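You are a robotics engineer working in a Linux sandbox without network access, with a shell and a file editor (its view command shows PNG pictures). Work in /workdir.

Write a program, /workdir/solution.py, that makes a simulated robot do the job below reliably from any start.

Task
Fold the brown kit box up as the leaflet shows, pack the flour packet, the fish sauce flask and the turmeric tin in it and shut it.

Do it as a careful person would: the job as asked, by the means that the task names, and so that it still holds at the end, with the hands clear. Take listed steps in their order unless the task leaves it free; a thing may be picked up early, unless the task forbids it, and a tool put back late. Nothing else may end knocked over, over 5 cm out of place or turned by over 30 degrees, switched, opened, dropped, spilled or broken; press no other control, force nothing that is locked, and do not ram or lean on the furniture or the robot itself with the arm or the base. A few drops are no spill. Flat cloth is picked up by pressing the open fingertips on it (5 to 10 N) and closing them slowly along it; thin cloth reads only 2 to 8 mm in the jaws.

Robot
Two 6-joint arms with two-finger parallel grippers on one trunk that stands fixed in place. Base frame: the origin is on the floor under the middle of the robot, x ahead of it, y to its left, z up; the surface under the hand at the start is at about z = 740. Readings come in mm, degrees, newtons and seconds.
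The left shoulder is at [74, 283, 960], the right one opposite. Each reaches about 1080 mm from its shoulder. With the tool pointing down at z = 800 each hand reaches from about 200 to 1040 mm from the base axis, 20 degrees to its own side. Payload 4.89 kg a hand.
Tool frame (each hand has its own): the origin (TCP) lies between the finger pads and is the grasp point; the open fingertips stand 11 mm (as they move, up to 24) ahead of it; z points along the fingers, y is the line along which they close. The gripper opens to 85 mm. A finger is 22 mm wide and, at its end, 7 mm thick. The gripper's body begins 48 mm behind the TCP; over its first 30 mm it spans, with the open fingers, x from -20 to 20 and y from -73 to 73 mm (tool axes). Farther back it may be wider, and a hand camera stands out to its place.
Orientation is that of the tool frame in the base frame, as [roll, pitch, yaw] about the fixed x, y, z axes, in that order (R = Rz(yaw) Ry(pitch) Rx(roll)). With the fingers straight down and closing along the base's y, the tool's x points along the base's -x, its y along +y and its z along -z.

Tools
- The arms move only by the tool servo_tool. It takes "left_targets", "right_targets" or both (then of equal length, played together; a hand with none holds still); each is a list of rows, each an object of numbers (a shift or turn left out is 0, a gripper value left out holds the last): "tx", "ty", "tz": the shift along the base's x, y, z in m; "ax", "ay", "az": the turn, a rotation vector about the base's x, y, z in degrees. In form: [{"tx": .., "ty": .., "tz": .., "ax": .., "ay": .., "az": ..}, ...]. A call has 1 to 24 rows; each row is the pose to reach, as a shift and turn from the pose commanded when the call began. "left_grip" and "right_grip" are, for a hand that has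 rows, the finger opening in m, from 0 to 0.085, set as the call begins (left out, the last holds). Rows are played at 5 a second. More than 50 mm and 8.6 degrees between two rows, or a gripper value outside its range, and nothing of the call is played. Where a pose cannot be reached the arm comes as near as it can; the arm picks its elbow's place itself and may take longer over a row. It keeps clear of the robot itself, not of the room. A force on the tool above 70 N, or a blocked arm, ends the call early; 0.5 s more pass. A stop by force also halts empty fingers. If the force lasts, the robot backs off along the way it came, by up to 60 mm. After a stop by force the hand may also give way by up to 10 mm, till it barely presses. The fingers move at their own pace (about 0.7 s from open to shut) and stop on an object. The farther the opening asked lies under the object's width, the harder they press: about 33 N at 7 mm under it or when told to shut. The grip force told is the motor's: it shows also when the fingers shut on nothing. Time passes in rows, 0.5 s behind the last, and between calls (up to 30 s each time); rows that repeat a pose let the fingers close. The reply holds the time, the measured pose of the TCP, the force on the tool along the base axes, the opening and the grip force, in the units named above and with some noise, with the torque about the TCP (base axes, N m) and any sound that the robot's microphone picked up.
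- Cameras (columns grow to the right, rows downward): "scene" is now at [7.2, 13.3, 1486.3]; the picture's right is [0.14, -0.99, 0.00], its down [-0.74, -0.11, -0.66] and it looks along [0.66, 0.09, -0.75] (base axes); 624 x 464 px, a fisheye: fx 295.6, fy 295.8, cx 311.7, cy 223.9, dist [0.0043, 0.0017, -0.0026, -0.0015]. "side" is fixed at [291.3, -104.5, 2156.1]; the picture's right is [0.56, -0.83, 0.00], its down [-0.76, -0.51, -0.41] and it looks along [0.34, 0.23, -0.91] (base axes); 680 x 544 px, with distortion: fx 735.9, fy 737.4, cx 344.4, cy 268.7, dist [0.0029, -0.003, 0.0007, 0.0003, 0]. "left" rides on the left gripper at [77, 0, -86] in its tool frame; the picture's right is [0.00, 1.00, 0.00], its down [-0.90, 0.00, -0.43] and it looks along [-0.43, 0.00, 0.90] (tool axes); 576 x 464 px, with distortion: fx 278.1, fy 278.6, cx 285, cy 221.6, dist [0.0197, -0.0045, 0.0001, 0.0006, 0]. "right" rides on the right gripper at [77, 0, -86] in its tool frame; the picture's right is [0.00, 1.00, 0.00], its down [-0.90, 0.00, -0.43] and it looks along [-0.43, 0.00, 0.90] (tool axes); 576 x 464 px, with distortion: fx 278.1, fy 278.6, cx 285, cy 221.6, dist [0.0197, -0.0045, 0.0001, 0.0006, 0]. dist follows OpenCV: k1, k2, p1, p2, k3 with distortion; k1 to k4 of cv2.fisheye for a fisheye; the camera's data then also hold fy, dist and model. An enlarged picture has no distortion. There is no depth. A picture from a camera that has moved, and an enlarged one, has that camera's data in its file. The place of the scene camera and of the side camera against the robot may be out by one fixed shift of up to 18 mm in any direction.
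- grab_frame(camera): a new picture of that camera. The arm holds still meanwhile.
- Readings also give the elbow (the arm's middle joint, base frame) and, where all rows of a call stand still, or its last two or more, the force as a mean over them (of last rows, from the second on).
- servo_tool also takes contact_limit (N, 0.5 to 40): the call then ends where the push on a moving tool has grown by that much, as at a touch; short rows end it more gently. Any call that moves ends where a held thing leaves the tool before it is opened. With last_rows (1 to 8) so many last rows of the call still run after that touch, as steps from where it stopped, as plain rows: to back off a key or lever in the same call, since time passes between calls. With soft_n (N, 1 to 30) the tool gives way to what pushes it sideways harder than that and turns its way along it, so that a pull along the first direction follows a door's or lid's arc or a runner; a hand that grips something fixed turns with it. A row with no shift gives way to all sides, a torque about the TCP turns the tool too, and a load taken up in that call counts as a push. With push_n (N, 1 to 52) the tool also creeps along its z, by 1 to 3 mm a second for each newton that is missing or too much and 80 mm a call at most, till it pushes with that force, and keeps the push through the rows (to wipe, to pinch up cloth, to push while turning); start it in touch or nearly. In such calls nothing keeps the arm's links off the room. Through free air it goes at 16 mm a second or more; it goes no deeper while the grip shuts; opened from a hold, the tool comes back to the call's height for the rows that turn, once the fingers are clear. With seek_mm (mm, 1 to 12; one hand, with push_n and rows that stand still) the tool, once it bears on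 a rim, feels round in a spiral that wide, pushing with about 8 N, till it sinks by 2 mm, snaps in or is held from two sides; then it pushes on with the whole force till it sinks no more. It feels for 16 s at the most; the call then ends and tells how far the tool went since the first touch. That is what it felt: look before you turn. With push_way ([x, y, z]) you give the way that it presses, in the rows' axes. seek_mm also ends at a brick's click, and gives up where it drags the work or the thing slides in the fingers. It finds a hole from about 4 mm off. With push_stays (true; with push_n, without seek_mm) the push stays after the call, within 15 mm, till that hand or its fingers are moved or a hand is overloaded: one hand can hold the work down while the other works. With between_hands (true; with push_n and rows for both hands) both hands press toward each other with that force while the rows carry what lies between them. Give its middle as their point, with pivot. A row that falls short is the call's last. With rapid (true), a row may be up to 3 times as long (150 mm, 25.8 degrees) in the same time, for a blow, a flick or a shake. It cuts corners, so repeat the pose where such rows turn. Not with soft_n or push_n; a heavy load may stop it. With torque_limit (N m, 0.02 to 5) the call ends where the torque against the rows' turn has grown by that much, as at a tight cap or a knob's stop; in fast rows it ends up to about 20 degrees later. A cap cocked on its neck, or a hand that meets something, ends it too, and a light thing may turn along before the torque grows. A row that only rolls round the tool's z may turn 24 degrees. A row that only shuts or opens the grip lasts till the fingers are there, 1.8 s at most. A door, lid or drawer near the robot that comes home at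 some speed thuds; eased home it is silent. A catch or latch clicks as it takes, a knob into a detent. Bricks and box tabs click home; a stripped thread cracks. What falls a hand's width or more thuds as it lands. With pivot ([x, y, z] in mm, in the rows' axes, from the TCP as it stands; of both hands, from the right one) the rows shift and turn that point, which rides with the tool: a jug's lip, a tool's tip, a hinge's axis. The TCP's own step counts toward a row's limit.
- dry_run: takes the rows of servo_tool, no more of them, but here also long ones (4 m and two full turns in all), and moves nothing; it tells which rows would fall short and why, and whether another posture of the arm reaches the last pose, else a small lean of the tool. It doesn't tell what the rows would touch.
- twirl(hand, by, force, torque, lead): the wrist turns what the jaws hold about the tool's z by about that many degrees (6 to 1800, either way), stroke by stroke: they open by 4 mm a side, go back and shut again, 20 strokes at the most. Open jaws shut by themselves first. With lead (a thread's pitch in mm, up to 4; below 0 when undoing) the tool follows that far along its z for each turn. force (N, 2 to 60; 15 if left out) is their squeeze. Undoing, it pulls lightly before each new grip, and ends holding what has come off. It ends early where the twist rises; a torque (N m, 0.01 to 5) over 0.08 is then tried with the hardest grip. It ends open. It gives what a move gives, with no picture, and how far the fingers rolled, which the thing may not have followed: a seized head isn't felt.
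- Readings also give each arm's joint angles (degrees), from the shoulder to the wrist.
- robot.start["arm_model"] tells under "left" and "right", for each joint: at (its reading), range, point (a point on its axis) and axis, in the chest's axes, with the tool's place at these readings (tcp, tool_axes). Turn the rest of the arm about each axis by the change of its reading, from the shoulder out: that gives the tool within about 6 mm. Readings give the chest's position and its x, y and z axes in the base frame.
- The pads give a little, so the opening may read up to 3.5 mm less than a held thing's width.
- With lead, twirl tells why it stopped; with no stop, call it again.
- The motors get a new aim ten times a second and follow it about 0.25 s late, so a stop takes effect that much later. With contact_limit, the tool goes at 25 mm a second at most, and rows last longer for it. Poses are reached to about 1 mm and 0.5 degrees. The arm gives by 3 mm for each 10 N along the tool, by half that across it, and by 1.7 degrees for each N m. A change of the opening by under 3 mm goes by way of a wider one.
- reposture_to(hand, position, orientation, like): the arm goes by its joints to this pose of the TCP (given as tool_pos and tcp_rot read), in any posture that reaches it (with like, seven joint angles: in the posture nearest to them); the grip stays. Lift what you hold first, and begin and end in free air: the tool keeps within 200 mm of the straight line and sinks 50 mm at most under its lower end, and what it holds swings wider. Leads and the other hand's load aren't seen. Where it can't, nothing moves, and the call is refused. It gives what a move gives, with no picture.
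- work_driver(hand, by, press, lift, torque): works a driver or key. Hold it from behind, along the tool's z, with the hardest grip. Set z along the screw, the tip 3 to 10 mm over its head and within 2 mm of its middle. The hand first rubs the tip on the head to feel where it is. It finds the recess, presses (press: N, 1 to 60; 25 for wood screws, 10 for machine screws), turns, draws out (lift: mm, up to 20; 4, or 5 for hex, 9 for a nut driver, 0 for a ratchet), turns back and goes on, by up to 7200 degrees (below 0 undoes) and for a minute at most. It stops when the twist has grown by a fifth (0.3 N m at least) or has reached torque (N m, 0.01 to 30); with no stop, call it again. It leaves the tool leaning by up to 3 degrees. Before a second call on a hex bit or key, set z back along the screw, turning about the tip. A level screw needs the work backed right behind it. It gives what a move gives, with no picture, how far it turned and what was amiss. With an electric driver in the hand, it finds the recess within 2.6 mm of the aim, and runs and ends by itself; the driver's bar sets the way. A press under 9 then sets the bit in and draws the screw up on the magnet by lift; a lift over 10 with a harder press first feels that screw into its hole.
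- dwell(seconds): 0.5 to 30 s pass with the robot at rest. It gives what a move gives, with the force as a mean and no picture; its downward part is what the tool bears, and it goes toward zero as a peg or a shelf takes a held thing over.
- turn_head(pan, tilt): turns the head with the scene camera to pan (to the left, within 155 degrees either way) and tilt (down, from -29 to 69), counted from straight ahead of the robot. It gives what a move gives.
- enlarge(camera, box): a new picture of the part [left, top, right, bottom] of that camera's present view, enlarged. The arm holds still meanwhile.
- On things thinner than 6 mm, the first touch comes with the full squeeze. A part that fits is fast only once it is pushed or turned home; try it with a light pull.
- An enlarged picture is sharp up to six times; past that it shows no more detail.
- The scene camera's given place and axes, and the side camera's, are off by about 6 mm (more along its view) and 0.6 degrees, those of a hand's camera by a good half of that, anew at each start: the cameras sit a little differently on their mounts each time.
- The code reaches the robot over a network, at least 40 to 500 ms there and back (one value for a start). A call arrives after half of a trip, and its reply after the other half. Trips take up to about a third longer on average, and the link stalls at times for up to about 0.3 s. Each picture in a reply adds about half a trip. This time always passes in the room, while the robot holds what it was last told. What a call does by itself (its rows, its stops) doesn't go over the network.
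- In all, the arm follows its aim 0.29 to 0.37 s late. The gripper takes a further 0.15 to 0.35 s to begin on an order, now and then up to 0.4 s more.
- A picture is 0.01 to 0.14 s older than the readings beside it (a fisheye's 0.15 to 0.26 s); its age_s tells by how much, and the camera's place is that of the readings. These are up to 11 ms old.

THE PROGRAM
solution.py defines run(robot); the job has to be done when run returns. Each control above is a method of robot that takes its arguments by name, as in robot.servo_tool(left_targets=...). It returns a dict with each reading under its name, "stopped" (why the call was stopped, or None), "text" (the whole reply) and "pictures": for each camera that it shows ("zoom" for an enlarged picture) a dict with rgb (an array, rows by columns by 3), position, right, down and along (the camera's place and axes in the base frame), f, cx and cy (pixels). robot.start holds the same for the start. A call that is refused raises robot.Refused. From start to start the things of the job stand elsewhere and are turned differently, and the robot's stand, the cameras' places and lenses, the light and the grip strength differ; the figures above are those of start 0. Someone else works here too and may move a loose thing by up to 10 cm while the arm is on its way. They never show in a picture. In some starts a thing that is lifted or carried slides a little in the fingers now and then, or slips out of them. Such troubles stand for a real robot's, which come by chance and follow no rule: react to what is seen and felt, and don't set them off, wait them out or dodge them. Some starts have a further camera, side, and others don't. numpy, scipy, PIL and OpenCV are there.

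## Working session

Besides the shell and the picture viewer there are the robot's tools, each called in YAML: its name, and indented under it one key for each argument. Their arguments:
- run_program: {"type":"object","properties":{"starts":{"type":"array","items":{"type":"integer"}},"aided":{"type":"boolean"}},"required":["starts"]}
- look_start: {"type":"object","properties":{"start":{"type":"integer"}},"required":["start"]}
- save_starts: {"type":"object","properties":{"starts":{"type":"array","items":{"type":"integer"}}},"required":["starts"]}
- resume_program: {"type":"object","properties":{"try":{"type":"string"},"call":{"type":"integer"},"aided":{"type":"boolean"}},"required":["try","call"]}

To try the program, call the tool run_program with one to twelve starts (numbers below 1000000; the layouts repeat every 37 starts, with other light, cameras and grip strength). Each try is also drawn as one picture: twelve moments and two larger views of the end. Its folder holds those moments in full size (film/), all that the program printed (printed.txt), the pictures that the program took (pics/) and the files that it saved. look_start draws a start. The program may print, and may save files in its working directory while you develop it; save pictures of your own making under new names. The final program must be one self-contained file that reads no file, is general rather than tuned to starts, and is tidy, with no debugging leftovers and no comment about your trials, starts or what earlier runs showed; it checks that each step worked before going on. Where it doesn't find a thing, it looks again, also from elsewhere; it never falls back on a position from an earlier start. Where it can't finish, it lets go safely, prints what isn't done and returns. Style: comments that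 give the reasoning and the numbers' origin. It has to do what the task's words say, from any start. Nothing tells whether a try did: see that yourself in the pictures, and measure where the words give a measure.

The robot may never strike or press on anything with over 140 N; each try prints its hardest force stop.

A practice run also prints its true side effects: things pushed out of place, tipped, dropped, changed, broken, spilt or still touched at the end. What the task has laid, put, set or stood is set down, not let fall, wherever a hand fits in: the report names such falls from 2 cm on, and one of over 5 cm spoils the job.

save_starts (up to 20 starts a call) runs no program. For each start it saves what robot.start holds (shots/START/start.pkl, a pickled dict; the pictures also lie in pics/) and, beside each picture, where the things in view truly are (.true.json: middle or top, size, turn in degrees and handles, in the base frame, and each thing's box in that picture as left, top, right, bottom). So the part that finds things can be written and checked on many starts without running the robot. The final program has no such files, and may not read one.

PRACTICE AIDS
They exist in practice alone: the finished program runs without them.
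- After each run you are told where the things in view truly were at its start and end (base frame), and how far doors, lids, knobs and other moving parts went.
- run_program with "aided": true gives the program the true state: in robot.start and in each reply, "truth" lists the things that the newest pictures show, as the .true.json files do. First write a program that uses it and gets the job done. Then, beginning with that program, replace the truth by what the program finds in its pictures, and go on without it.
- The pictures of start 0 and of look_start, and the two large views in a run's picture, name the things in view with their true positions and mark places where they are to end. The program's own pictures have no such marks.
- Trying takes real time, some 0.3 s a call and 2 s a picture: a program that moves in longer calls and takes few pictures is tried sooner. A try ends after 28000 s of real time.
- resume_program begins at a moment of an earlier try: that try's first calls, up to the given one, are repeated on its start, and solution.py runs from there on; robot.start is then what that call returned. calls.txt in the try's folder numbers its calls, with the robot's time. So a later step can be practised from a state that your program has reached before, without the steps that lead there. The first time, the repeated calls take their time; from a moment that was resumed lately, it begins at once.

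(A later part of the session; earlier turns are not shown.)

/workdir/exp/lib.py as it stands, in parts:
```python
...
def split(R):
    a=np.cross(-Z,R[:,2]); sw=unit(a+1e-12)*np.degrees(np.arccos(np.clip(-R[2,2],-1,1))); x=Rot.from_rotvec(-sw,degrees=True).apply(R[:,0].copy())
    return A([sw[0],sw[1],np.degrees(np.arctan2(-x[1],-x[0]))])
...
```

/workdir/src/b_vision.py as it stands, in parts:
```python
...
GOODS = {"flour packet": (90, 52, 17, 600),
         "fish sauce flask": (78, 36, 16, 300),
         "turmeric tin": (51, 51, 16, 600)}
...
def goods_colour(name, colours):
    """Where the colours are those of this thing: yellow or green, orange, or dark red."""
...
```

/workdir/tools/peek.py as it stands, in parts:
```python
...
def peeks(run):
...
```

```bash
cd /workdir && cat src/b_vision.py
```

```text
# ------------------------------------------------------------------------------------ seeing

# A camera's errors: a shift and a turn in its own axes, and by how much blur widens an outline.
MOUNT = ("dx", "dy", "dz", "rx", "ry", "rz", "halo")
# Length, width, height, and half the least area (mm2) that shows the thing's own colour.
GOODS = {"flour packet": (90, 52, 17, 600),
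         "fish sauce flask": (78, 36, 16, 300),
         "turmeric tin": (51, 51, 16, 600)}
FOOTPRINTS = {"flour packet": [rectangle(-45, 45, -26, 26)],
              "fish sauce flask": [rectangle(-39, 22, -18, 18), rectangle(22, 39, -8, 8)],
              "turmeric tin": [25.5 * np.array([(cos(a), sin(a)) for a in range(0, 360, 15)])]}
SYMMETRY = {"flour packet": 180, "fish sauce flask": 360, "turmeric tin": 1}


def blank_state():
    """All that is estimated from pictures: the box's pose, its folds, the cameras' errors."""
    mounts = [f"{camera} {error}" for camera in ("scene", *HANDS) for error in MOUNT]
    return dict.fromkeys(["x", "y", "yaw", *list(PANELS)[1:], *mounts], 0.0)


def disc(radius):
    return cv2.getStructuringElement(cv2.MORPH_ELLIPSE, (2 * int(round(radius)) + 1,) * 2)


def grow(mask, radius):
    return cv2.dilate(mask.astype(np.uint8), disc(radius)) > 0


def shrink(mask, radius):
    return ~grow(~mask, radius)


def sample(image, pixels):
    pixels = pixels.astype(np.float32)
    return cv2.remap(image, pixels[..., 0], pixels[..., 1], cv2.INTER_LINEAR)


class Grid:
    """A raster laid on the table, with columns along the base's x and rows along its y."""

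    def __init__(self, centre, half, cell):
        self.cell = cell
        self.corner = np.asarray(centre, float)[:2] - half
        self.points = np.stack(np.meshgrid(*[np.arange(c - h, c + h, cell) for c, h in
                                             zip(centre, np.broadcast_to(half, 2))]), -1)

    def at(self, height):
        return np.dstack([self.points, np.full(self.points.shape[:2], TABLE + height)])

    def cells(self, points):
        """Row and column indices of these points; those outside go to the border."""
        index = np.clip(np.round((points - self.corner) / self.cell), 0, vec(*self.points.shape[1::-1]) - 1)
        return index[..., 1].astype(int), index[..., 0].astype(int)

    def draw(self, polygons):
        mask = np.zeros(self.points.shape[:2], np.uint8)
        for polygon in polygons:
            corners = np.round((polygon - self.corner) / self.cell * 16).astype(np.int32)
            cv2.fillConvexPoly(mask, corners, 1, shift=4)
        return mask > 0


class View:
    """One picture with its camera.

    Colours are taken relative to the blue of the table, which cancels each camera's cast and
    brightness. The layers are the log of red/blue, the log of green/blue and the brightness, so
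    the table reads (0, 0, 1), card about (1, 0.55, 1.2) and grey or white about (0.4, 0.15, any).
    """

    def __init__(self, camera, picture):
        self.camera, self.picture = camera, picture
        rgb = cv2.GaussianBlur(picture["rgb"].astype(np.float32), (0, 0), 0.6)
        red, green, blue = np.moveaxis(rgb, -1, 0)
        bluish = (blue > 1.12 * red + 5) & (blue > green) & (blue < 190)
        table = np.median(rgb[bluish], axis=0) if bluish.sum() > 500 else vec(75, 100, 120)
        logs = np.log((rgb + 6) / (table + 6))      # the 6 steadies the ratios of dark pixels
        self.layers = np.dstack([logs[..., 0] - logs[..., 2], logs[..., 1] - logs[..., 2],
                                 rgb.max(-1) / table[2]]).astype(np.float32)

    def mount(self, state):
        """The camera's place and axes, corrected by its estimated errors."""
        errors = vec(*[state[f"{self.camera} {error}"] for error in MOUNT])
        axes = np.array([self.picture[axis] for axis in ("right", "down", "along")], float)
        return self.picture["position"] + errors[:3] @ axes, spin(errors[3:6]) @ axes

    def project(self, state, points):
        eye, axes = self.mount(state)
        ray = (points - eye) @ axes.T
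        x, y = np.moveaxis(ray[..., :2] / np.maximum(ray[..., 2:], 1), -1, 0)
        lens, square = self.picture, x * x + y * y
        if lens.get("model") == "fisheye":
            angle = np.arctan(np.sqrt(square))
            scale = angle * np.polyval([*lens["dist"][::-1], 1], angle ** 2) / np.sqrt(square + 1e-12)
            x, y = x * scale, y * scale
        elif "dist" in lens:
            k1, k2, p1, p2, k3 = lens["dist"]
            scale = np.polyval([k3, k2, k1, 1], np.minimum(square, 3))    # holds in the picture only
            x, y = (x * scale + 2 * p1 * x * y + p2 * (square + 2 * x * x),
                    y * scale + 2 * p2 * x * y + p1 * (square + 2 * y * y))
        return np.stack([lens["f"] * x + lens["cx"], lens.get("fy", lens["f"]) * y + lens["cy"]], -1)

    def colours(self, state, points):
        """The three layers at these points; the brightness is 0 outside the picture."""
        return np.moveaxis(sample(self.layers, self.project(state, points)), -1, 0)


def is_table(colours):
    warm, green, bright = colours
    return (warm < 0.22) & (green < 0.22) & (bright > 0.3) & (bright < 1.7)


def is_card(colours):
    warm, green, bright = colours
    return (warm > 0.7) & (green > 0.35 * warm) & (green < 0.72 * warm) & (bright > 0.25)


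def match_edges(view, state, reach):
    """Look for the model's edges in the picture, up to reach mm across each.

    Two kinds show well: the box's outline against the table, and the dark line of a cut edge in
    front of more card. Returns for each edge point that should be visible: its index, its offset
    across the card, the normal in the picture (per mm), and the pixel where it was found (or nan).
    """
    frames, eye = panel_frames(state), view.mount(state)[0]
    middle, turns = rim_points(frames), frames[0][RIM_PANEL]
    outward, face = np.einsum("nij,nj->ni", turns, RIM_NORMAL), turns[:, :, 2]
    ray, along = unit(middle - eye), np.cross(face, outward)
    normal = unit(np.cross(along, ray))
    normal *= np.sign((normal * outward).sum(1))[:, None]
    across = MID * np.sign((normal * face).sum(1))
    outline = np.isinf(first_hits(frames, eye, middle + face * across[:, None] + 3 * normal))
    line = (RIM_CUT & ~outline & ((outward * ray).sum(1) < -0.4)
            & (first_hits(frames, eye, middle + outward) > 0.997))
    index = np.flatnonzero((outline | line) & (np.abs((along * ray).sum(1)) < 0.9))
    outline, across = outline[index], (across * outline)[index]
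    points, normal, along = rim_points(frames, index, across), normal[index], along[index]

    # Colour profiles across each edge in steps of 0.5 mm, averaged along it over the card's flutes.
    pixels = view.project(state, points)
    step, slide = (view.project(state, points + way) - pixels for way in (normal, along))
    offsets = np.arange(-reach - 4, reach + 4.1, 0.5)
    path = pixels[:, None] + offsets[:, None] * step[:, None]
    profile = np.mean([sample(view.layers, path + k * slide[:, None]) for k in range(-3, 4)], 0)
    warm, bright = profile[..., 0], profile[..., 2]
    card = is_card(np.moveaxis(profile, -1, 0))
    clear = (warm < 0.35) & (bright > 0.3)          # a third of the way from table to card

    def shifted(values, steps):
        return values[:, 8 + steps:values.shape[1] - 8 + steps]

    border = (~shifted(clear, 0) & shifted(clear, 1) & shifted(clear, 5)
              & (shifted(card, -4) | shifted(card, -8)))
    valley = ((shifted(bright, 0) <= np.min([shifted(bright, k) for k in range(-3, 4)], 0))
              & (shifted(bright, 0) < 0.8 * np.minimum(shifted(bright, -6), shifted(bright, 6)))
              & shifted(card, -6) & shifted(card, 6))
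    hits = np.where(outline[:, None], border, valley)
    nearest = np.argmin(np.abs(offsets[8:-8]) + 1e3 * ~hits, axis=1)
    found = pixels + step * np.where(hits.any(1), offsets[8:-8][nearest], np.nan)[:, None]
    gauge = slide[:, ::-1] * (1, -1)
    return index, across, gauge / (gauge * step).sum(1)[:, None], found


def misfits(view, state, match):
    """How far (mm) each edge point of the model lies from where it was found."""
    index, across, gauge, found = match
    points = rim_points(panel_frames(state), index, across)
    halo = state[view.camera + " halo"] * (across != 0)
    return ((view.project(state, points) - found) * gauge).sum(1) + halo


def fit_box(views, state, spread, reaches=(12, 8, 5, 3, 2.5)):
    """Adjust the entries named in spread (name: expected error) till model and pictures agree.

    The search narrows step by step, and points that fit badly count less and less, so edges of
    the arms or the goods drop out. Returns the new state and how many points fit within 1.2 mm.
    """
    names, sigma = list(spread), vec(*spread.values())
    start, change = vec(*[state[name] for name in names]), np.zeros(len(names))

    def changed(by):
        return {**state, **dict(zip(names, start + by * sigma))}

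    def errors(by):
        every = np.concatenate([misfits(v, changed(by), m) for v, m in zip(views, matches)])
        return every[~np.isnan(every)]

    for reach in reaches:
        matches = [match_edges(view, changed(change), reach) for view in views]
        error = errors(change)
        slopes = np.array([(errors(change + 0.01 * e) - error) / 0.01 for e in np.eye(len(names))]).T
        step = np.zeros(len(names))
        for _ in range(5):
            # Neighbouring points share their errors, so each counts for only a quarter.
            weight = 0.25 / (1 + ((error + slopes @ step) / (0.3 * reach)) ** 2) ** 2
            step = -np.linalg.solve((slopes.T * weight) @ slopes + np.eye(len(names)),
                                    (slopes.T * weight) @ error + change)
        change += step
    return changed(change), int((np.abs(errors(change)) < 1.2).sum())


def agreement(view, state):
    """The share of the model's edges that are seen where it has them."""
    return np.mean(~np.isnan(match_edges(view, state, 2)[3][:, 0]))


def best_fold(views, state, panel):
    """The panel's fold as the state has it, unless a smaller one explains clearly more edges."""
    def edges(view, angle):
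        found = match_edges(view, {**state, panel: angle}, 2)[3]
        distance = np.linalg.norm(view.picture["position"] - (state["x"], state["y"], TABLE))
        return found[~np.isnan(found[:, 0])] * distance / view.picture["f"]      # roughly in mm

    def unexplained(points, by):
        return int((np.linalg.norm(points[:, None] - by, axis=2).min(1, initial=np.inf) > 5).sum())

    angles = np.arange(0, state[panel] - 8, 4.0)
    gains = np.zeros(len(angles))
    for view in views:
        known = edges(view, state[panel])
        gains += [unexplained(other, known) - unexplained(known, other)
                  for other in (edges(view, angle) for angle in angles)]
    return angles[np.argmax(gains)] if gains.max(initial=0) > 6 else state[panel]


def match_shape(picture, grid, shapes, rim, allowed=1):
    """Slide shapes (angle -> polygons about the origin) over a map of +1 (thing) and -1 (other).

    A shape scores 1 where the thing fills it and none of a rim around it. Returns the best
    score, place and angle.
    """
    half = np.ceil((max(np.abs(np.vstack(shape)).max() for shape in shapes.values()) + rim) / grid.cell)
    stamp, best = Grid((0, 0), half * grid.cell, grid.cell), []
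    for angle, polygons in shapes.items():
        shape = stamp.draw(polygons)
        kernel = np.float32(2 * shape) - grow(shape, rim / grid.cell)
        scores = cv2.filter2D(picture, -1, kernel / np.abs(kernel).sum(), borderType=cv2.BORDER_CONSTANT)
        _, score, _, (column, row) = cv2.minMaxLoc(scores * allowed)
        best.append((score, grid.points[row, column], angle))
    return max(best, key=lambda match: match[0])


def search_box(views, state):
    """The box's rough pose, from its shape alone, and how well that matches (up to 1)."""
    grid, eye = Grid((750, 0), (700, 900), 6), views[0].mount(state)[0]
    colours = [view.colours(state, grid.at(3)) for view in views]
    picture = np.sign(sum(np.float32(is_card(seen)) - is_table(seen) for seen in colours))
    shapes = {yaw: [polygon - (state["x"], state["y"]) for polygon in silhouette({**state, "yaw": yaw}, eye)]
              for yaw in range(-180, 180, 4)}
    score, (x, y), yaw = match_shape(picture, grid, shapes, 24)
    return {**state, "x": x, "y": y, "yaw": yaw}, score


def goods_colour(name, colours):
    """Where the colours are those of this thing: yellow or green, orange, or dark red."""
    warm, green, bright = colours
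    red = warm - green
    if name == "flour packet":
        return (green > 0.5) & (green > 0.65 * warm) & (bright > 0.3)
    orange = (red > 0.62) & (green > 0.42 * warm) & (warm > 1.35) & (bright > 1.1)
    return orange if name == "turmeric tin" else (red > 0.6) & (green < 0.56 * warm) & ~orange


def find_good(view, state, name, grid):
    """The middle of a thing that lies flat and the direction of its long side, or None.

    Its colour tells roughly where it is, its footprint exactly. The footprint is what the thing
    covers both at the height of its top and at the table's, as its sides lean away from the camera.
    """
    length, _, height, least = GOODS[name]
    coloured = np.float32(goods_colour(name, view.colours(state, grid.at(height))))
    share = cv2.blur(coloured, (int(length / grid.cell),) * 2) * length ** 2 / least
    shapes = {angle: [part @ rot(Z, angle)[:2, :2].T for part in FOOTPRINTS[name]]
              for angle in range(0, SYMMETRY[name], 2)}
    matches = []
    while share.max() > 1 and len(matches) < 4:
        middle = grid.points.reshape(-1, 2)[np.argmax(share)]
        share[np.linalg.norm(grid.points - middle, axis=-1) < 80] = 0
        near = Grid(middle, 90, 1.5)
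        top, foot = view.colours(state, near.at(height)), view.colours(state, near.at(0))
        # The box is paler than the tin and the packet, and wider than the flask's label.
        box = grow(near.draw(silhouette(state, view.mount(state)[0])), 25 / near.cell)
        card = grow(shrink(box & is_card(top) & (top[0] < 1.35), 12 / near.cell), 12 / near.cell)
        hidden = (top[2] < 0.35) & (top[0] < 0.6)   # by the black hand, or outside the picture
        picture = np.select([is_table(top) | is_table(foot) | card, hidden], [-1, 0], 1)
        picture = cv2.GaussianBlur(np.float32(picture), (0, 0), 1)
        matches.append(match_shape(picture, near, shapes, 8, np.linalg.norm(near.points - middle, axis=-1) < 35))
    score, middle, angle = max(matches, key=lambda match: match[0], default=(0, None, None))
    return (middle, angle) if score > 0.66 else None         # a thing in full view scores over 0.72


def find_table_edge(views, state):
    """The table's front edge as x = a y + b, given as (a, b), from cameras that hang over the table."""
    grid = Grid((600, state["y"]), (350, 400), 2)
    points = []
    for view in views:
        colours = view.colours(state, grid.at(0))
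        table, floor = is_table(colours), (colours[0] > 0.3) & (colours[2] > 0.4) & ~is_card(colours)
        edge = np.all([np.roll(floor, k, 1) for k in (2, 5, 9)]
                      + [np.roll(table, -k, 1) for k in (0, 4, 8)] + [~np.roll(table, 1, 1)], 0)
        points.append(grid.points[edge & (grid.points[..., 0] < view.mount(state)[0][0] - 20)])
    points = np.vstack(points)
    if len(points) < 60:
        raise Trouble("the table's edge is not in view")
    line, near = vec(0, np.median(points[:, 0])), None
    for limit in (20, 8, 4):
        near = np.abs(points[:, 0] - np.polyval(line, points[:, 1])) < limit
        if near.sum() < 40:
            raise Trouble("the table's edge is not clear")
        line = np.polyfit(points[near, 1], points[near, 0], 1)
    return line
```

```bash
cd /workdir && cat src/d_place.py src/dev.py
```

```text
# --------------------------------------------------------------------------- the working place

FRONT = facing(-Y)
# The floor's middle goes this far behind the table's edge. The front wall then hangs over with
# room for a finger under it, and the floor is still wholly on the table.
SETBACK = 75
# In this range of the base's y both arms reach all poses around the box.
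WORKING_Y = (-20, 80)
PIVOT = vec(0, 30)                  # about the middle of the flat blank
# Pairs of places to drag the blank by: side flaps, ear and wing, front wall and tuck. Fingertips
# grip card only 1.4 times as well as the table does, so to turn it they must be far apart.
DRAG_POINTS = np.array([[(-205, 0), (205, 0)], [(-112, -90), (100, 188)],
                        [(-100, 188), (112, -90)], [(0, -85), (0, 265)]], float)
# Where flaps and hands come lower than the goods are high while the box is folded.
WORKING_AREA = (rectangle(-255, 255, -150, 700), rectangle(-320, 320, -60, 85))
TABLE_MAP = Grid((750, 0), (500, 800), 8)
SHOULDER = {"left": vec(74, 283), "right": vec(74, -283)}


def mount_spread(camera, shift, turn):
    return {f"{camera} {error}": spread for error, spread in zip(MOUNT, 3 * [shift] + 3 * [turn] + [0.5])}


def placed(points, x, y, yaw):
    """Points of the box frame laid on the table at a pose; the pose may be columns of poses."""
    across, along = points[:, 0], points[:, 1]
    return np.stack([x + cos(yaw) * across - sin(yaw) * along,
                     y + sin(yaw) * across + cos(yaw) * along], -1)


def drag_sweep(corners):
    """The blank's rim all along a drag through (x, y, yaw) poses of its pivot."""
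    poses = np.vstack([np.linspace(start, end, 25) for start, end in zip(corners, corners[1:])])
    return placed(RIM_POINT[::4, :2] - PIVOT, *poses.T[..., None])


class Workplace(Arms):
    """Finds the things, keeps track of the box, and makes room for folding it."""

    def __init__(self, robot):
        super().__init__(robot)
        self.state = {**blank_state(), "x": 700.0}
        self.overview = self.edge = self.table = self.clearance = self.carrier = None
        self.goods = {}                             # name -> (middle, direction of its long side)

    def place(self):
        return self.state["x"], self.state["y"], self.state["yaw"]

    def photo(self, camera):
        return View(camera, self.robot.grab_frame(camera=camera)["pictures"][camera])

    def zoom(self, point, half):
        """An enlarged scene picture that reaches half mm to each side of a point (base frame)."""
        lens = self.overview.picture
        size = half * lens["f"] / np.linalg.norm(point - lens["position"])
        middle = np.clip(self.overview.project(self.state, point), size, vec(*lens["rgb"].shape[1::-1]) - size)
        box = [int(value) for value in (*(middle - size), *(middle + size))]
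        return View("scene", self.robot.enlarge(camera="scene", box=box)["pictures"]["zoom"])

    def zoom_box(self, half):
        return self.zoom(vec(self.state["x"], self.state["y"], TABLE + 40) + rot(Z, self.state["yaw"]) @ (40 * Y), half)

    def stand_clear(self, *hands):
        """Raise the hands to the sides, where they hide none of the table from the head."""
        rests = [(self.local(400, -430 * SIDE[hand], 300), self.axes.T @ facing(-X)) for hand in hands]
        self.move(hands[0], rests[0], other=rests[1:], step=45)

    def survey(self):
        """Find the blank, the table and the errors of all three cameras.

        A hand camera's error turns with the hand and the blank does not, so two pictures taken a
        quarter turn apart tell one from the other. The head camera is then set by the blank.
        """
        self.stand_clear(*HANDS)
        for tilt in (48, 55, 42):
            self.robot.turn_head(pan=0, tilt=tilt)
            self.overview = self.photo("scene")
            state, score = search_box([self.overview], self.state)
            if score < 0.5:
                continue
            # The look comes from behind the table's edge and from within easy reach.
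            middle = self.local(np.clip(state["x"], 620, 680), np.clip(state["y"], -100, 100), 290)
            views = []
            for hand in HANDS:
                for way in (X * SIDE[hand], -Y):
                    self.move(hand, (middle + 110 * way, facing(way)), grip=85, hold=1, step=45)
                    views.append(self.photo(hand))
                self.stand_clear(hand)
            self.state = search_box(views, state)[0]
            scene, rough = self.zoom_box(380), {"x": 20, "y": 20, "yaw": 3}
            hands = {**mount_spread("left", 3.5, 0.35), **mount_spread("right", 3.5, 0.35)}
            state = fit_box(views, self.state, {**rough, **hands})[0]
            state = fit_box([scene], state, mount_spread("scene", 12, 0.6), (40, 30, 20, 12, 8, 5, 3, 2.5))[0]
            if min(agreement(view, state) for view in (*views, scene)) > 0.3:
                self.state, self.edge = state, find_table_edge(views, state)
                self.set_frame(*self.place())
                return
        raise Trouble("the flat box is not found")

    def track(self, folds=None, hands=(), held=False, half=280):
        """Update the box's pose, and measure the given folds (panel: the angle expected).

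        A box that nobody holds may have been moved, so it is searched for afresh if few of its
        edges are where they were.
        """
        folds = folds or {}
        views = [self.zoom_box(half), *map(self.photo, hands)]
        spread = {"x": 3, "y": 3, "yaw": 1.5, **dict.fromkeys(folds, 4)}
        self.state.update(folds)
        state, count = fit_box(views, self.state, spread)
        others = {panel: best_fold(views, state, panel) for panel in folds}
        if any(angle != state[panel] for panel, angle in others.items()):
            state, count = fit_box(views, {**state, **others}, spread)
        if not held and agreement(views[0], state) < 0.4:
            moved = search_box([self.photo("scene")], self.state)[0]
            moved, more = fit_box(views, moved, {**spread, "x": 15, "y": 15, "yaw": 4}, (20, 12, 8, 5, 3, 2.5))
            state, count = (moved, more) if more > 1.3 * count else (state, count)
            if count < 100:
                raise Trouble("the box is lost from view")
        if count >= 100:                            # with fewer, the arms hide too much of it
            self.state = state
        self.set_frame(*self.place())

    def find_goods(self, names):
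        """Find these goods with the head camera, or else with a look from a hand."""
        def views():
            for y in (330, -330, 0):
                yield self.zoom(vec(720, y, TABLE), 380)
            for hand in HANDS:
                for x in (600, 800):
                    self.move(hand, (self.local(x, -350 * SIDE[hand], 320), FRONT), grip=85, hold=1)
                    view = self.photo(hand)
                    self.stand_clear(hand)
                    yield view

        missing, grid = set(names), Grid((750, 0), (420, 720), 3)
        for view in views():
            for name in sorted(missing):
                seen = find_good(view, self.state, name, grid)
                if seen:
                    self.goods[name] = seen
                    missing.remove(name)
            if not missing:
                return
        raise Trouble("not found: " + ", ".join(sorted(missing)))

    def map_table(self):
        """Mark the table's top where nothing stands on it but the blank and the goods."""
        view, grid = self.photo("scene"), TABLE_MAP
        own = grow(grid.draw(silhouette(self.state, view.picture["position"])), 20 / grid.cell)
        for middle, _ in self.goods.values():
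            own |= np.linalg.norm(grid.points - middle, axis=-1) < 75
        self.table = shrink(grow(is_table(view.colours(self.state, grid.at(0))) | own, 2), 2)
        free = np.uint8(self.table | (self.behind(grid.points) < 30))
        self.clearance = grid.cell * cv2.distanceTransform(free, cv2.DIST_L2, 3)

    def behind(self, places):
        """How far these places lie behind the table's front edge."""
        return places[..., 0] - np.polyval(self.edge, places[..., 1])

    def working_pose(self, y):
        yaw = -90 - np.degrees(self.edge[0])
        return np.polyval(self.edge, y) + SETBACK, y, yaw

    def plan_drag(self):
        """The best way to drag the blank to the table's edge, turned with its lid to the back.

        Tries end places along the edge and poses on the way there. Returns the pivot's poses,
        the goods in the way, and a map of what the drag and the folding will cover.
        """
        grid, state = TABLE_MAP, self.state
        behind, clearance = self.behind(grid.points), self.clearance
        zones = {name: np.linalg.norm(grid.points - middle, axis=-1) < np.hypot(*GOODS[name][:2]) / 2 + 10
                 for name, (middle, _) in self.goods.items()}
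        start = vec(*placed(PIVOT[None], *self.place())[0], state["yaw"])
        plans = []
        for y in (np.clip(state["y"], *WORKING_Y), *np.linspace(*WORKING_Y, 5)):
            pose = self.working_pose(y)
            goal = vec(*placed(PIVOT[None], *pose)[0], start[2] + wrap(pose[2] - start[2]))
            area = grid.draw([placed(part, *pose) for part in WORKING_AREA])
            crowded = {name for name, zone in zones.items() if (zone & area).any()}
            vias = [vec(goal[0] + back, y + aside, yaw) for back in range(0, 200, 40)
                    for aside in range(-200, 201, 50) for yaw in np.linspace(start[2], goal[2], 3)]
            for via in ((start + goal) / 2, *vias):
                cells = grid.cells(drag_sweep([start, via, goal]))
                in_way = crowded | {name for name, zone in zones.items() if zone[cells].any()}
                # Costs in mm of dragging: keep 35 mm off other things; rather not move goods, or
                # let flaps hang far over the edge, where they droop and could catch.
                cost = (np.linalg.norm(via[:2] - start[:2]) + np.linalg.norm(goal[:2] - via[:2])
                        - 100 * min(clearance[cells].min(), 35) + 100 * (clearance[cells] == 0).sum()
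                        + 600 * len(in_way) - 6 * min(behind[cells].min(), -60))
                plans.append((cost, [start, via, goal], in_way, area))
        _, corners, in_way, area = min(plans, key=lambda plan: plan[0])
        area[grid.cells(drag_sweep(corners))] = True
        return corners, in_way, area | (behind < 0)

    def plan_stroke(self, corners):
        """The longest first part of a drag that the hands can do side by side with one hold.

        The blank follows the fingertips only by about two thirds, so on a way of over 155 mm they
        would slide off it. Returns the pivot's poses, and for each the fingertips' two places.
        """
        poses = np.vstack([np.linspace(a, b, int(abs(b[2] - a[2]) / 3) + 6, endpoint=False)
                           for a, b in zip(corners, corners[1:])] + corners[-1:])
        strokes = []
        for pair in (*DRAG_POINTS, *DRAG_POINTS[:, ::-1]):
            places = placed(pair - PIVOT, *poses.T[..., None])
            apart = places[:, 0, 1] - places[:, 1, 1]
            fine = ((self.behind(places) > 25) & (self.clearance[TABLE_MAP.cells(places)] > 55)
                    & (np.linalg.norm(places - list(SHOULDER.values()), axis=-1) < 850)
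                    & (np.linalg.norm(places - places[0], axis=-1) < 155))
            count = np.argmin(np.r_[fine.all(1) & (apart > 240), False])
            strokes.append((count, apart[0], poses[:count], places[:count]))
        count, _, poses, places = max(strokes, key=lambda stroke: stroke[:2])
        if count < 2:
            raise Trouble("there is no hold to drag the flat box by")
        return poses, places

    def drag(self, corners):
        """Drag the blank under the shut fingertips of both hands."""
        def both(pair, height):
            return [against(self.local(*place, 2 * MID + height), -Z, rotation)
                    for place, rotation in zip(pair, rotations)]

        poses, places = self.plan_stroke(corners)
        if np.abs(places - places[0]).max() < 50:   # a last correction allows for the slip
            places = places[0] + 1.3 * (places - places[0])
        # Each hand leans along its way, toward the robot or its own side.
        ways = [self.local(*end) - self.local(*start) for start, end in zip(places[0], places[-1])]
        ways = [unit(way * np.sign(way @ (0.5 * SIDE[hand] * X - Y)) - Y) for hand, way in zip(HANDS, ways)]
        rotations = [lean(facing(way), way, 15) for way in ways]
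        self.move_both(both(places[0], 150), both(places[0], 5), grip=0)
        self.move_both(both(places[0], -5), step=2, hold=1)     # the arms give, and press with 9 N
        if agreement(self.zoom_box(330), self.state) > 0.2:     # else it was moved meanwhile
            with suppress(Trouble):                 # if it ends early, the next look will tell
                self.move_both(*[both(pair, -5) for pair in places[1:]], step=5, hold=1, contact_limit=20)
            x, y = placed(-PIVOT[None], *poses[-1])[0]
            self.state.update(x=x, y=y, yaw=wrap(poses[-1][2]))
        self.move_both([(point + 120 * Z, rotation) for point, rotation in map(self.pose, HANDS)], step=30)
        self.stand_clear(*HANDS)

    def park(self, name, busy):
        """Put a thing on the nearest free part of the table."""
        hand, grasp = self.fetch(name)
        grid, middle = TABLE_MAP, self.goods[name][0]
        free = shrink(self.table & ~busy, 75 / grid.cell)
        for other, (place, _) in self.goods.items():
            free &= (np.linalg.norm(grid.points - place, axis=-1) > 120) | (other == name)
        free &= np.abs(np.linalg.norm(grid.points - SHOULDER[hand], axis=-1) - 590) < 230     # easy reach
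        spots = grid.points[free] if free.any() else middle[None]
        self.lay(hand, name, spots[np.argmin(np.linalg.norm(spots - middle, axis=1))], grasp)
        self.stand_clear(hand)

    def lay(self, hand, name, spot, grasp):
        """Put a carried thing on the table, turned as it lay when it was grasped."""
        point = self.local(*spot, grasp[0][2])
        self.move(hand, (point + 40 * Z, grasp[1]), point + 12 * Z, step=30)
        self.set_down(hand, name, point)
        self.goods[name] = spot, self.goods[name][1]
        self.shift(hand, 100 * Z)

    def place_blank(self):
        """Bring the blank to the table's edge, with the goods out of the way."""
        self.find_goods(GOODS)
        self.map_table()
        for _ in range(24):
            corners, in_way, busy = self.plan_drag()
            off = np.abs(corners[-1] - corners[0])
            if not in_way and (off < (4, 15, 2)).all():
                return
            self.set_frame(0, self.state["y"], -90)
            for name in sorted(in_way):
                self.park(name, busy)
            if not in_way:
                self.drag(corners)
            self.track(half=350)
            self.find_goods(GOODS)
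        raise Trouble("the flat box does not come to lie at the table's edge")

    def holds(self, hand, name):
        """Empty fingers would have closed 10 mm further; the pads' give hides up to 3.5 mm."""
        return abs(self.width(hand) - GOODS[name][1] + 1) < 4.5

    def fetch(self, name):
        """Take a thing across its width and lift it 40 mm. Returns the hand and its grasp pose.

        The hand leans 14 degrees along the thing, as it must later to keep off the open lid.
        """
        def grasp():
            middle, angle = self.goods[name]
            along = way if GOODS[name][0] == width else rot(Z, angle) @ X @ self.axes
            along = unit(along * np.sign(along @ way))
            return self.local(*middle), lean(facing(along), along, 14), along

        width, hand, way = GOODS[name][1], None, None
        for _ in range(6):
            if not hand:
                hand = "left" if self.local(*self.goods[name][0])[0] < 0 else "right"
                way = np.r_[SHOULDER[hand] - self.goods[name][0], 0] @ self.axes    # reaches farthest
            point, rotation, way = grasp()
            self.move(hand, (point + 120 * Z, rotation), grip=width + 24, hold=1)
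            expected = self.goods[name][0]
            seen = find_good(self.photo(hand), self.state, name, Grid(expected, 150, 2))
            if not seen:
                self.stand_clear(hand)
                self.find_goods([name])
                hand = None
                continue
            self.goods[name] = seen
            if np.linalg.norm(seen[0] - expected) > 30:
                continue                            # look once more, from straight above
            point, rotation, way = grasp()
            self.move(hand, (point + 66 * Z, rotation), point + 28 * Z)
            # The goods are flat, so the fingertips feel their way down to the table for a deep grip.
            self.move(hand, point - Z, step=4, contact_limit=3)
            point[2] = self.pose(hand, felt=True)[0][2] + 1.5
            if point[2] < 11:                       # else they are on the thing
                self.move(hand, point, grip=width - 10, span=width, hold=4)
                if self.holds(hand, name):
                    self.carrier = hand
                    self.shift(hand, 40 * Z, step=15)
                if self.holds(hand, name):
                    return hand, (point, rotation)
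                self.carrier = None
                self.grip(hand, width + 24)
            self.shift(hand, 40 * Z)
        raise Trouble(f"the {name} could not be picked up")

    def set_down(self, hand, name, point):
        """Lower a thing till it touches, and let go. Returns whether it was still in the hand."""
        self.move(hand, point - 7 * Z, step=2, contact_limit=2.5)
        held, self.carrier = self.holds(hand, name), None
        self.shift(hand, 0.5 * Z, grip=GOODS[name][1] + 7, hold=4)
        return held


# ================= development only
import sys as _sys, pickle as _pk, time as _time
np.set_printoptions(suppress=True, precision=1)
_LOG=open('log.txt','w'); _ALL=open('moves.txt','w'); _T={}; _J=[None]
class _Stop(Exception): pass
def log(*a):
    print(*a,file=_LOG,flush=True); print(*a,file=_ALL,flush=True)
_NAME={'back':'back wall','front':'front wall','lid':'lid','tuck':'tuck flap'}
for _h in HANDS: _NAME.update({_h+' front ear':_h+' front ear',_h+' back ear':_h+' back ear',_h+' outer':_h+' outer wall',_h+' inner':_h+' inner wall',_h+' top':_h+' wall top',_h+' wing':_h+' lid wing'})
def _note(r):
    for t in r.get('truth') or []: _T[t['name'].replace('brown kit box','').strip() or 'box']={**t,'when':r.get('time')}
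def _who():
    f=_sys._getframe(2); out=[]
    while f:
        n=f.f_code.co_name
        if n not in('play','move','run','_run','<lambda>','call','wrapped','<module>','shift','views') and f.f_code.co_filename==_who.__code__.co_filename: out.append(n)
        f=f.f_back
    return '<'.join(out[:2])
class _Proxy:
    def __init__(s,r): s.r=r; s.start=r.start; s.Refused=r.Refused; s.n=0; _note(r.start)
    def __getattr__(s,name):
        def call(**k):
            r=getattr(s.r,name)(**k); s.n+=1; _note(r); j=_J[0]
            if name=='servo_tool':
                extra=[l for l in r['text'].split('\n') if not l.startswith(('time','hardest','stops so','left_','right_','chest','head','left joints allow','right joints allow'))]
                extra=' '.join(extra).replace("the force on the tool changed by as much as was asked; the commanded pose now lies on the row's line, as far along as the tool got",'touch').replace('; the commanded pose is now the measured one','')
                j.reading=r; hs=[h for h in HANDS if h+'_targets' in k]
                line=f"{s.n} t{r['time']:.0f} {_who()} "+' '.join(f"{h[0]} {j.pose(h,True)[0]} F{j.force(h)} w{j.width(h):.1f} G{r[h+'_grasp_force']:.0f}" for h in hs)+' '+extra
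                big=max(np.linalg.norm(j.force(h)) for h in hs)>8 and 'push_n' not in k
                (log if big or (extra.strip() and 'touch' not in extra and 'left the tool' not in extra) else lambda l:print(l,file=_ALL,flush=True))(line)
            else: print(s.n,name,k,_who(),file=_ALL,flush=True)
            return r
        return call
def _state(j,folds=()):
    st=j.state; s=f"x{st['x']:.1f} y{st['y']:.1f} yaw{st['yaw']:.1f} "; b=_T.get('box')
    if b: s+=f"err{vec(st['x']-b['centre'][0],st['y']-b['centre'][1],wrap(st['yaw']-b['yaw']))} "
    return s+' '.join(f"{p}={st[p]:.1f}"+(f"({_T[_NAME[p]]['now']})" if _NAME[p] in _T and 'now' in _T[_NAME[p]] else '') for p in folds)
def _wrap(owner,name,after):
    old=getattr(owner,name) if owner else globals()[name]
    def wrapped(*a,**k):
        r=old(*a,**k)
        try: after(r,*a,**k)
        except _Stop: raise
        except Exception as e: log('DEVERR',name,repr(e))
        return r
    if owner: setattr(owner,name,wrapped)
    else: globals()[name]=wrapped
_N=[0,0]
_wrap(None,'fit_box',lambda r,*a,**k:_N.__setitem__(0,r[1]))
_wrap(None,'agreement',lambda r,*a,**k:(_N.__setitem__(1,r),print('   agreement %.2f'%r,file=_ALL)))
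_wrap(None,'search_box',lambda r,*a,**k:log('  search %.0f %.0f %.0f score %.2f'%(r[0]['x'],r[0]['y'],r[0]['yaw'],r[1])))
_wrap(Workplace,'track',lambda r,j,folds=None,**k:log(f"  track@{j.robot.n} {_who()} n{_N[0]}"+('' if k.get('held') else ' a%.2f'%_N[1]),_state(j,folds or ())))
_wrap(Workplace,'survey',lambda r,j:log('  survey',_state(j),'edge',j.edge[1].round(1),np.degrees(j.edge[0]).round(2),*[c+str(vec(*[j.state[c+' '+e] for e in MOUNT])) for c in('scene',*HANDS)]))
def _good(r,view,state,name,*a,**k):
    t=_T.get(name); f=log if r or view.camera!='scene' else lambda *a:print(*a,file=_ALL)
    f(f'  good@{_J[0].robot.n}',view.camera,name,None if r is None else f"{r[0]} {r[1]:.0f}"+(f" err{r[0]-t['centre'][:2]} {wrap(r[1]-t['yaw'],180)*('tin' not in name):.0f}" if t else ''))
_wrap(None,'find_good',_good)
def _peek(r,j,hand,name,*a):
    j.move(hand,((0,-10,140),INSIDE),hold=1); floor=Grid((0,0),(84,54),2).at(20-TABLE)@j.axes.T+j.origin; c=j.photo(hand).colours(j.state,floor)
    log('  peek',*[(n.split()[-1],int((goods_colour(n,c)&~((abs(c[0]-c[1]-.42)<.17)&(c[0]<2))).sum()*4)) for n in GOODS])
_wrap(Job,'lower_in',_peek)
_wrap(Workplace,'plan_drag',lambda r,j:log('  plan',*r[0],r[1] or ''))
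def _inbox(r,j,name):
    if name in _T: log('  packed',name,j.local(*_T[name]['centre'][:2],_T[name]['centre'][2]-TABLE),'yaw',_T[name]['yaw'],'tilt',_T[name].get('tilt'))
def _angles(): return ' '.join(f"{''.join(w[0] for w in k.split())}={_T[v]['now']}" for k,v in _NAME.items() if v in _T and 'now' in _T[v] and abs(_T[v]['now'])>2)
_STEPS=['survey','place_blank','fold_back_wall','fold_front_wall','fold_ears','fold_left_wall','fold_right_wall','pack','fold_lid_flaps','shut_lid']
def _done(name):
    def after(r,j,*a):
        if name=='pack' and _T: j.zoom_box(200); _inbox(r,j,*a)
        log(f"== {name} call {j.robot.n} t{j.reading['time']:.0f} real{_time.time()-_T0:.0f}",_angles() if name not in('pack','survey','place_blank') else '')
        _pk.dump({k:(v.picture if k=='overview' else v) for k,v in j.__dict__.items() if k not in('robot','reading')},open(f'state_{j.robot.n}.pkl','wb'))
        if name==STOP: raise _Stop
    return after
for _n in _STEPS: _wrap(Job,_n,_done(_n))
_wrap(Arms,'__init__',lambda r,j,*a:_J.__setitem__(0,j))
_run=run; _T0=_time.time()
def run(robot):
    try: _run(_Proxy(robot))
    except _Stop: log('dev stop')
```

```bash
cd /workdir && cat tools/peek.py && python3 tools/peek.py runs/045_start71; ls runs | tail -8; sed -n 1,200p tools/mock2.py | head -120
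```

```text
"colour statistics in the box for the peek pictures of a run"
import sys,glob,json,pickle,re,os
exec(compile(''.join(open(f).read() for f in sorted(glob.glob('/workdir/src/[a-e]_*.py'))),'sol','exec'))
from PIL import Image
def load(f):
    p=json.load(open(f[:-4]+'.json')); p={k:(np.array(v) if isinstance(v,list) and k!='dist' else v) for k,v in p.items()}; p['rgb']=np.array(Image.open(f).convert('RGB')); return p
def peeks(run):
    sts=sorted(glob.glob(run+'/state_*.pkl'),key=lambda s:int(re.findall(r'\d+',s)[-1])); S=pickle.load(open(sts[min(7,len(sts)-1)],'rb'))
    out=[]
    for f in sorted(glob.glob(run+'/pics/*_left.png')+glob.glob(run+'/pics/*_right.png')):
        p=load(f); l=(p['position']-S['origin'])@S['axes']
        if abs(l[0])<15 and abs(l[1]+110)<20 and abs(l[2]-220)<20:
            floor=Grid((0,0),(84,54),2).at(20-TABLE)@S['axes'].T+S['origin']
            out.append((f,View(f[:-4].split('_')[-1],p).colours(S['state'],floor)))
    return out
if __name__=='__main__':
    for f,c in peeks(sys.argv[1]):
        w,g,b=c; print(f)
        for n,m in dict(floorL=np.s_[20:45,5:35],flask=np.s_[12:50,50:68],stripe=np.s_[14:48,35:38],yellow=np.s_[14:48,14:30],mid=np.s_[22:36,22:36]).items():
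            print('  ',n,*[np.percentile(v[m],(5,50,95)).round(2) for v in (w,g,b,w-g)])
runs/045_start71/pics/268_right.png
   floorL [1.15 1.25 1.74] [0.72 0.8  1.23] [0.5  0.8  0.91] [0.43 0.45 0.51]
   flask [0.66 1.31 2.72] [0.38 0.67 1.59] [0.39 0.81 1.34] [0.27 0.56 1.18]
   stripe [1.18 1.26 1.42] [0.72 0.8  0.94] [0.63 0.86 0.93] [0.45 0.46 0.47]
   yellow [1.15 1.22 1.34] [0.71 0.78 0.87] [0.65 0.83 0.92] [0.43 0.45 0.47]
   mid [1.14 1.18 1.25] [0.71 0.74 0.8 ] [0.85 0.88 0.91] [0.43 0.44 0.46]
runs/045_start71/pics/287_left.png
   floorL [0.59 2.55 3.  ] [0.86 2.04 2.5 ] [0.33 0.8  1.25] [-0.28  0.51  0.79]
   flask [0.72 1.47 2.78] [0.4  0.79 1.65] [0.35 0.72 1.28] [0.31 0.61 1.21]
   stripe [0.51 0.58 0.8 ] [0.44 1.04 1.55] [0.34 0.4  0.78] [-0.86 -0.45  0.15]
   yellow [2.46 2.86 3.08] [1.87 2.37 2.63] [0.68 1.04 1.25] [0.41 0.45 0.82]
   mid [0.56 2.54 3.05] [0.42 2.03 2.44] [0.39 0.85 1.25] [-0.6   0.43  0.78]
runs/045_start71/pics/305_right.png
   floorL [0.73 2.3  3.45] [0.36 1.79 2.62] [0.43 1.44 1.74] [0.37 0.57 0.84]
   flask [0.67 1.37 2.69] [0.39 0.73 1.58] [0.36 0.83 1.33] [0.28 0.56 1.18]
   stripe [0.51 3.09 3.52] [0.63 2.21 2.68] [0.32 1.47 1.54] [-0.46  0.83  0.86]
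   yellow [0.74 2.82 3.46] [0.36 2.3  2.64] [0.87 1.44 1.73] [0.37 0.71 0.84]
   mid [0.68 2.64 3.45] [0.34 1.81 2.61] [1.44 1.58 1.78] [0.33 0.82 0.84]
040_start18
041_start47
042_start0
043_start43
043_start70
043_start71
044_start71
045_start71
"kinematic stand-in with stubbed vision: catches Python errors, row limits, IK trouble"
import sys,os,pickle,json,glob
os.makedirs('/tmp/mock',exist_ok=True); os.chdir('/tmp/mock'); sys.path.insert(0,'/workdir/tools')
from kin import Kin
STOP=''
exec(compile(''.join(open(f).read() for f in sorted(glob.glob('/workdir/src/[a-e]_*.py'))),'sol','exec'))
EDGE={0:549}
class M:
    class Refused(Exception): pass
    def __init__(s,n):
        s.start=pickle.load(open(f'/workdir/shots/{n}/start.pkl','rb')); s.T={}
        for f in glob.glob(f'/workdir/shots/{n}/pics/*.true.json'):
            for t in json.load(open(f))['things']: s.T[t['name']]=t
        s.st=dict(s.start); s.n=0; s.K={h:Kin(s.start['arm_model'][h]) for h in HANDS}; s.q={h:s.K[h].at.copy() for h in s.K}; s.bad=set()
    def servo_tool(s,**k):
        s.st=dict(s.st); s.n+=1; who=[]; f=sys._getframe()
        while f: who.append(f.f_code.co_name); f=f.f_back
        for h in HANDS:
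            R=k.get(h+'_targets')
            if not R: continue
            assert len(R)<=24
            pt=np.zeros(3); pr=Rotation.identity(); R0=Rotation.from_euler('xyz',s.st[h+'_tcp_rot'],degrees=True)
            for r in R:
                t=np.array([r[a] for a in('tx','ty','tz')])*1000; v=Rotation.from_rotvec([r[a] for a in('ax','ay','az')],degrees=True)
                assert np.linalg.norm(t-pt)<=50 and np.degrees((v*pr.inv()).magnitude())<=8.6,(h,t-pt,np.degrees((v*pr.inv()).magnitude()))
                pt,pr=t,v
                if IK:
                    q,e=s.K[h].ik(s.st[h+'_tool_pos']+t,(v*R0).as_matrix(),s.q[h]); g=s.K[h].rng
                    if (e>1 or (q<g[:,0]).any() or (q>g[:,1]).any() or np.abs(q-s.q[h]).max()>25) and s.n not in s.bad: print('  IK call',s.n,who[3:6],h,q.round(),round(e)); s.bad.add(s.n)
                    if e<1: s.q[h]=q
            s.st[h+'_tool_pos']=list(s.st[h+'_tool_pos']+t); s.st[h+'_tcp_rot']=list((v*R0).as_euler('xyz',degrees=True))
            if h+'_grip' in k: assert 0<=k[h+'_grip']<=.085; s.st[h+'_gripper_width']=max(3,J.opening[h])
            s.st[h+'_force']=[0,0,0]; n=len(R)
        s.st['time']+=n*.2+.8; s.st['text']='click'; s.st['stopped']='as much as was asked' if who[3] in('press_card','set_down') and 'contact_limit' in k else None
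        if V: J.reading=s.st; print(s.n,round(s.st['time']),who[3:5],*[(h[0],J.pose(h,True)[0].round(1).tolist(),round(J.width(h))) for h in HANDS if h+'_targets' in k])
        return s.st
    def dwell(s,seconds): s.st['time']+=seconds; return s.st
    def turn_head(s,pan,tilt): return s.st
    def grab_frame(s,camera): return dict(s.st,pictures={camera:s.start['pictures'][camera]})
    def enlarge(s,camera,box): return dict(s.st,pictures={'zoom':s.start['pictures'][camera]})
def search_box(views,state): b=m.T['brown kit box']; return {**state,'x':b['centre'][0],'y':b['centre'][1],'yaw':b['yaw']},1
def fit_box(v,s,*a): return dict(s),300
def agreement(*a): return 1
def best_fold(v,s,p): return s[p]
def find_table_edge(*a): return vec(0,EDGES[N])
def find_good(v,s,name,*a): return vec(*m.T[name]['centre'][:2]),m.T[name]['yaw']
_sd=Workplace.set_down
def sd(j,h,name,p): m.T[name]['centre']=j.origin+j.axes@p; print('  set',name,m.T[name]['centre'].round()) if p[0]**2>1e4 and V2 else 0; return _sd(j,h,name,p)
Workplace.set_down=sd
_pd=Workplace.plan_drag
def pd(j):
    r=_pd(j)
    if not r[1] and abs(r[0][0]-r[0][2]).max()>15 and V2: print('  plan',*[c.round().astype(int).tolist() for c in r[0]])
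    return r
Workplace.plan_drag=pd
def mt(j):
    P=TABLE_MAP.points; j.table=(P[...,0]>EDGES[N])&(P[...,0]<EDGES[N]+750)&(abs(P[...,1])<620)&~((P[...,0]>EDGES[N]+430)&(P[...,1]>165)); j.clearance=8*cv2.distanceTransform(np.uint8(j.table|(j.behind(P)<30)),cv2.DIST_L2,3)
Job.lid_is_shut=lambda j:(j.move('right',((120,0,250),from_above('right',15)),grip=85,hold=10),1)[1]
_ps=Workplace.plan_stroke
def ps(j,c):
    r=_ps(j,c); j.k=getattr(j,'k',[])+[round(r[0][-1][2]-r[0][0][2])]; return r
Workplace.plan_stroke=ps
Workplace.map_table=mt
_i=Arms.__init__
def ini(j,r):
    global J; J=j; _i(j,r)
Arms.__init__=ini
EDGES=json.load(open('/workdir/tools/edges.json')); V='-v' in sys.argv; V2='-p' in sys.argv; IK='-k' in sys.argv
for N in [int(a) for a in sys.argv[1:] if a[0]!='-']:
    m=M(N); print('start',N,EDGES[N],end=': '); run(m); print('  ',m.n,'calls',round(m.st['time']),'s',getattr(J,'k',0))
```

```bash
cd /workdir && awk 'length>100{c++} END{print c}' src/[a-e]*.py; awk 'length>110{c++} END{print c}' src/[a-e]*.py; awk 'length>110{print FILENAME": "FNR": "length}' src/[a-e]*.py; nproc; free -g
```

```text
78
30
src/b_vision.py: 289: 113
src/d_place.py: 58: 111
src/d_place.py: 63: 120
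src/d_place.py: 118: 111
src/dev.py: 11: 203
src/dev.py: 13: 120
src/dev.py: 18: 169
src/dev.py: 27: 180
src/dev.py: 28: 246
src/dev.py: 30: 177
src/dev.py: 32: 155
src/dev.py: 39: 137
src/dev.py: 53: 121
src/dev.py: 54: 160
src/dev.py: 55: 194
src/dev.py: 58: 188
src/dev.py: 61: 144
src/dev.py: 62: 121
src/dev.py: 66: 150
src/dev.py: 67: 163
src/dev.py: 68: 148
src/dev.py: 72: 158
src/dev.py: 73: 154
src/e_job.py: 162: 124
src/e_job.py: 174: 112
src/e_job.py: 176: 126
src/e_job.py: 178: 112
src/e_job.py: 275: 116
src/e_job.py: 429: 111
src/e_job.py: 431: 126
2
               total        used        free      shared  buff/cache   available
Mem:               3           0           3           0           0           3
Swap:              0           0           0
```

```bash
cd /workdir && cat > /tmp/pk.py <<'E'
import sys; sys.path.insert(0,'/workdir/tools')
from peek import *
for f,c in peeks('runs/045_start71'):
    w,g,b=c
    print(f)
    for lab,card in dict(old=(abs(w-g-.42)<.17)&(w<2), new=(abs(w-g-.42)<.17)&((w<2)|(b<.6)), dark=((abs(w-g-.42)<.17)&(w<2))|(b<.55)).items():
        print('  ',lab,[(n.split()[-1],int((goods_colour(n,c)&~card).sum()*4)) for n in GOODS])
    m=goods_colour('flour packet',c)&~((abs(w-g-.42)<.17)&(w<2))
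    print('   ',*[np.percentile(v[m],(5,50,95)).round(2) for v in (w,g,b,w-g)])
E
python3 /tmp/pk.py
```

```text
runs/045_start71/pics/268_right.png
   old [('packet', 3628), ('flask', 372), ('tin', 0)]
   new [('packet', 1212), ('flask', 372), ('tin', 0)]
   dark [('packet', 60), ('flask', 344), ('tin', 0)]
    [2.01 2.12 2.35] [1.45 1.55 1.7 ] [0.31 0.39 0.48] [0.54 0.57 0.72]
runs/045_start71/pics/287_left.png
   old [('packet', 9480), ('flask', 484), ('tin', 0)]
   new [('packet', 7792), ('flask', 484), ('tin', 0)]
   dark [('packet', 3648), ('flask', 416), ('tin', 0)]
    [0.64 2.26 3.03] [1.27 1.66 2.57] [0.32 0.44 1.2 ] [-0.42  0.58  0.73]
runs/045_start71/pics/305_right.png
   old [('packet', 8564), ('flask', 364), ('tin', 1980)]
   new [('packet', 5808), ('flask', 364), ('tin', 1980)]
   dark [('packet', 4184), ('flask', 324), ('tin', 1980)]
    [2.   2.29 3.42] [1.43 1.67 2.6 ] [0.32 0.49 1.55] [0.37 0.57 0.84]
```

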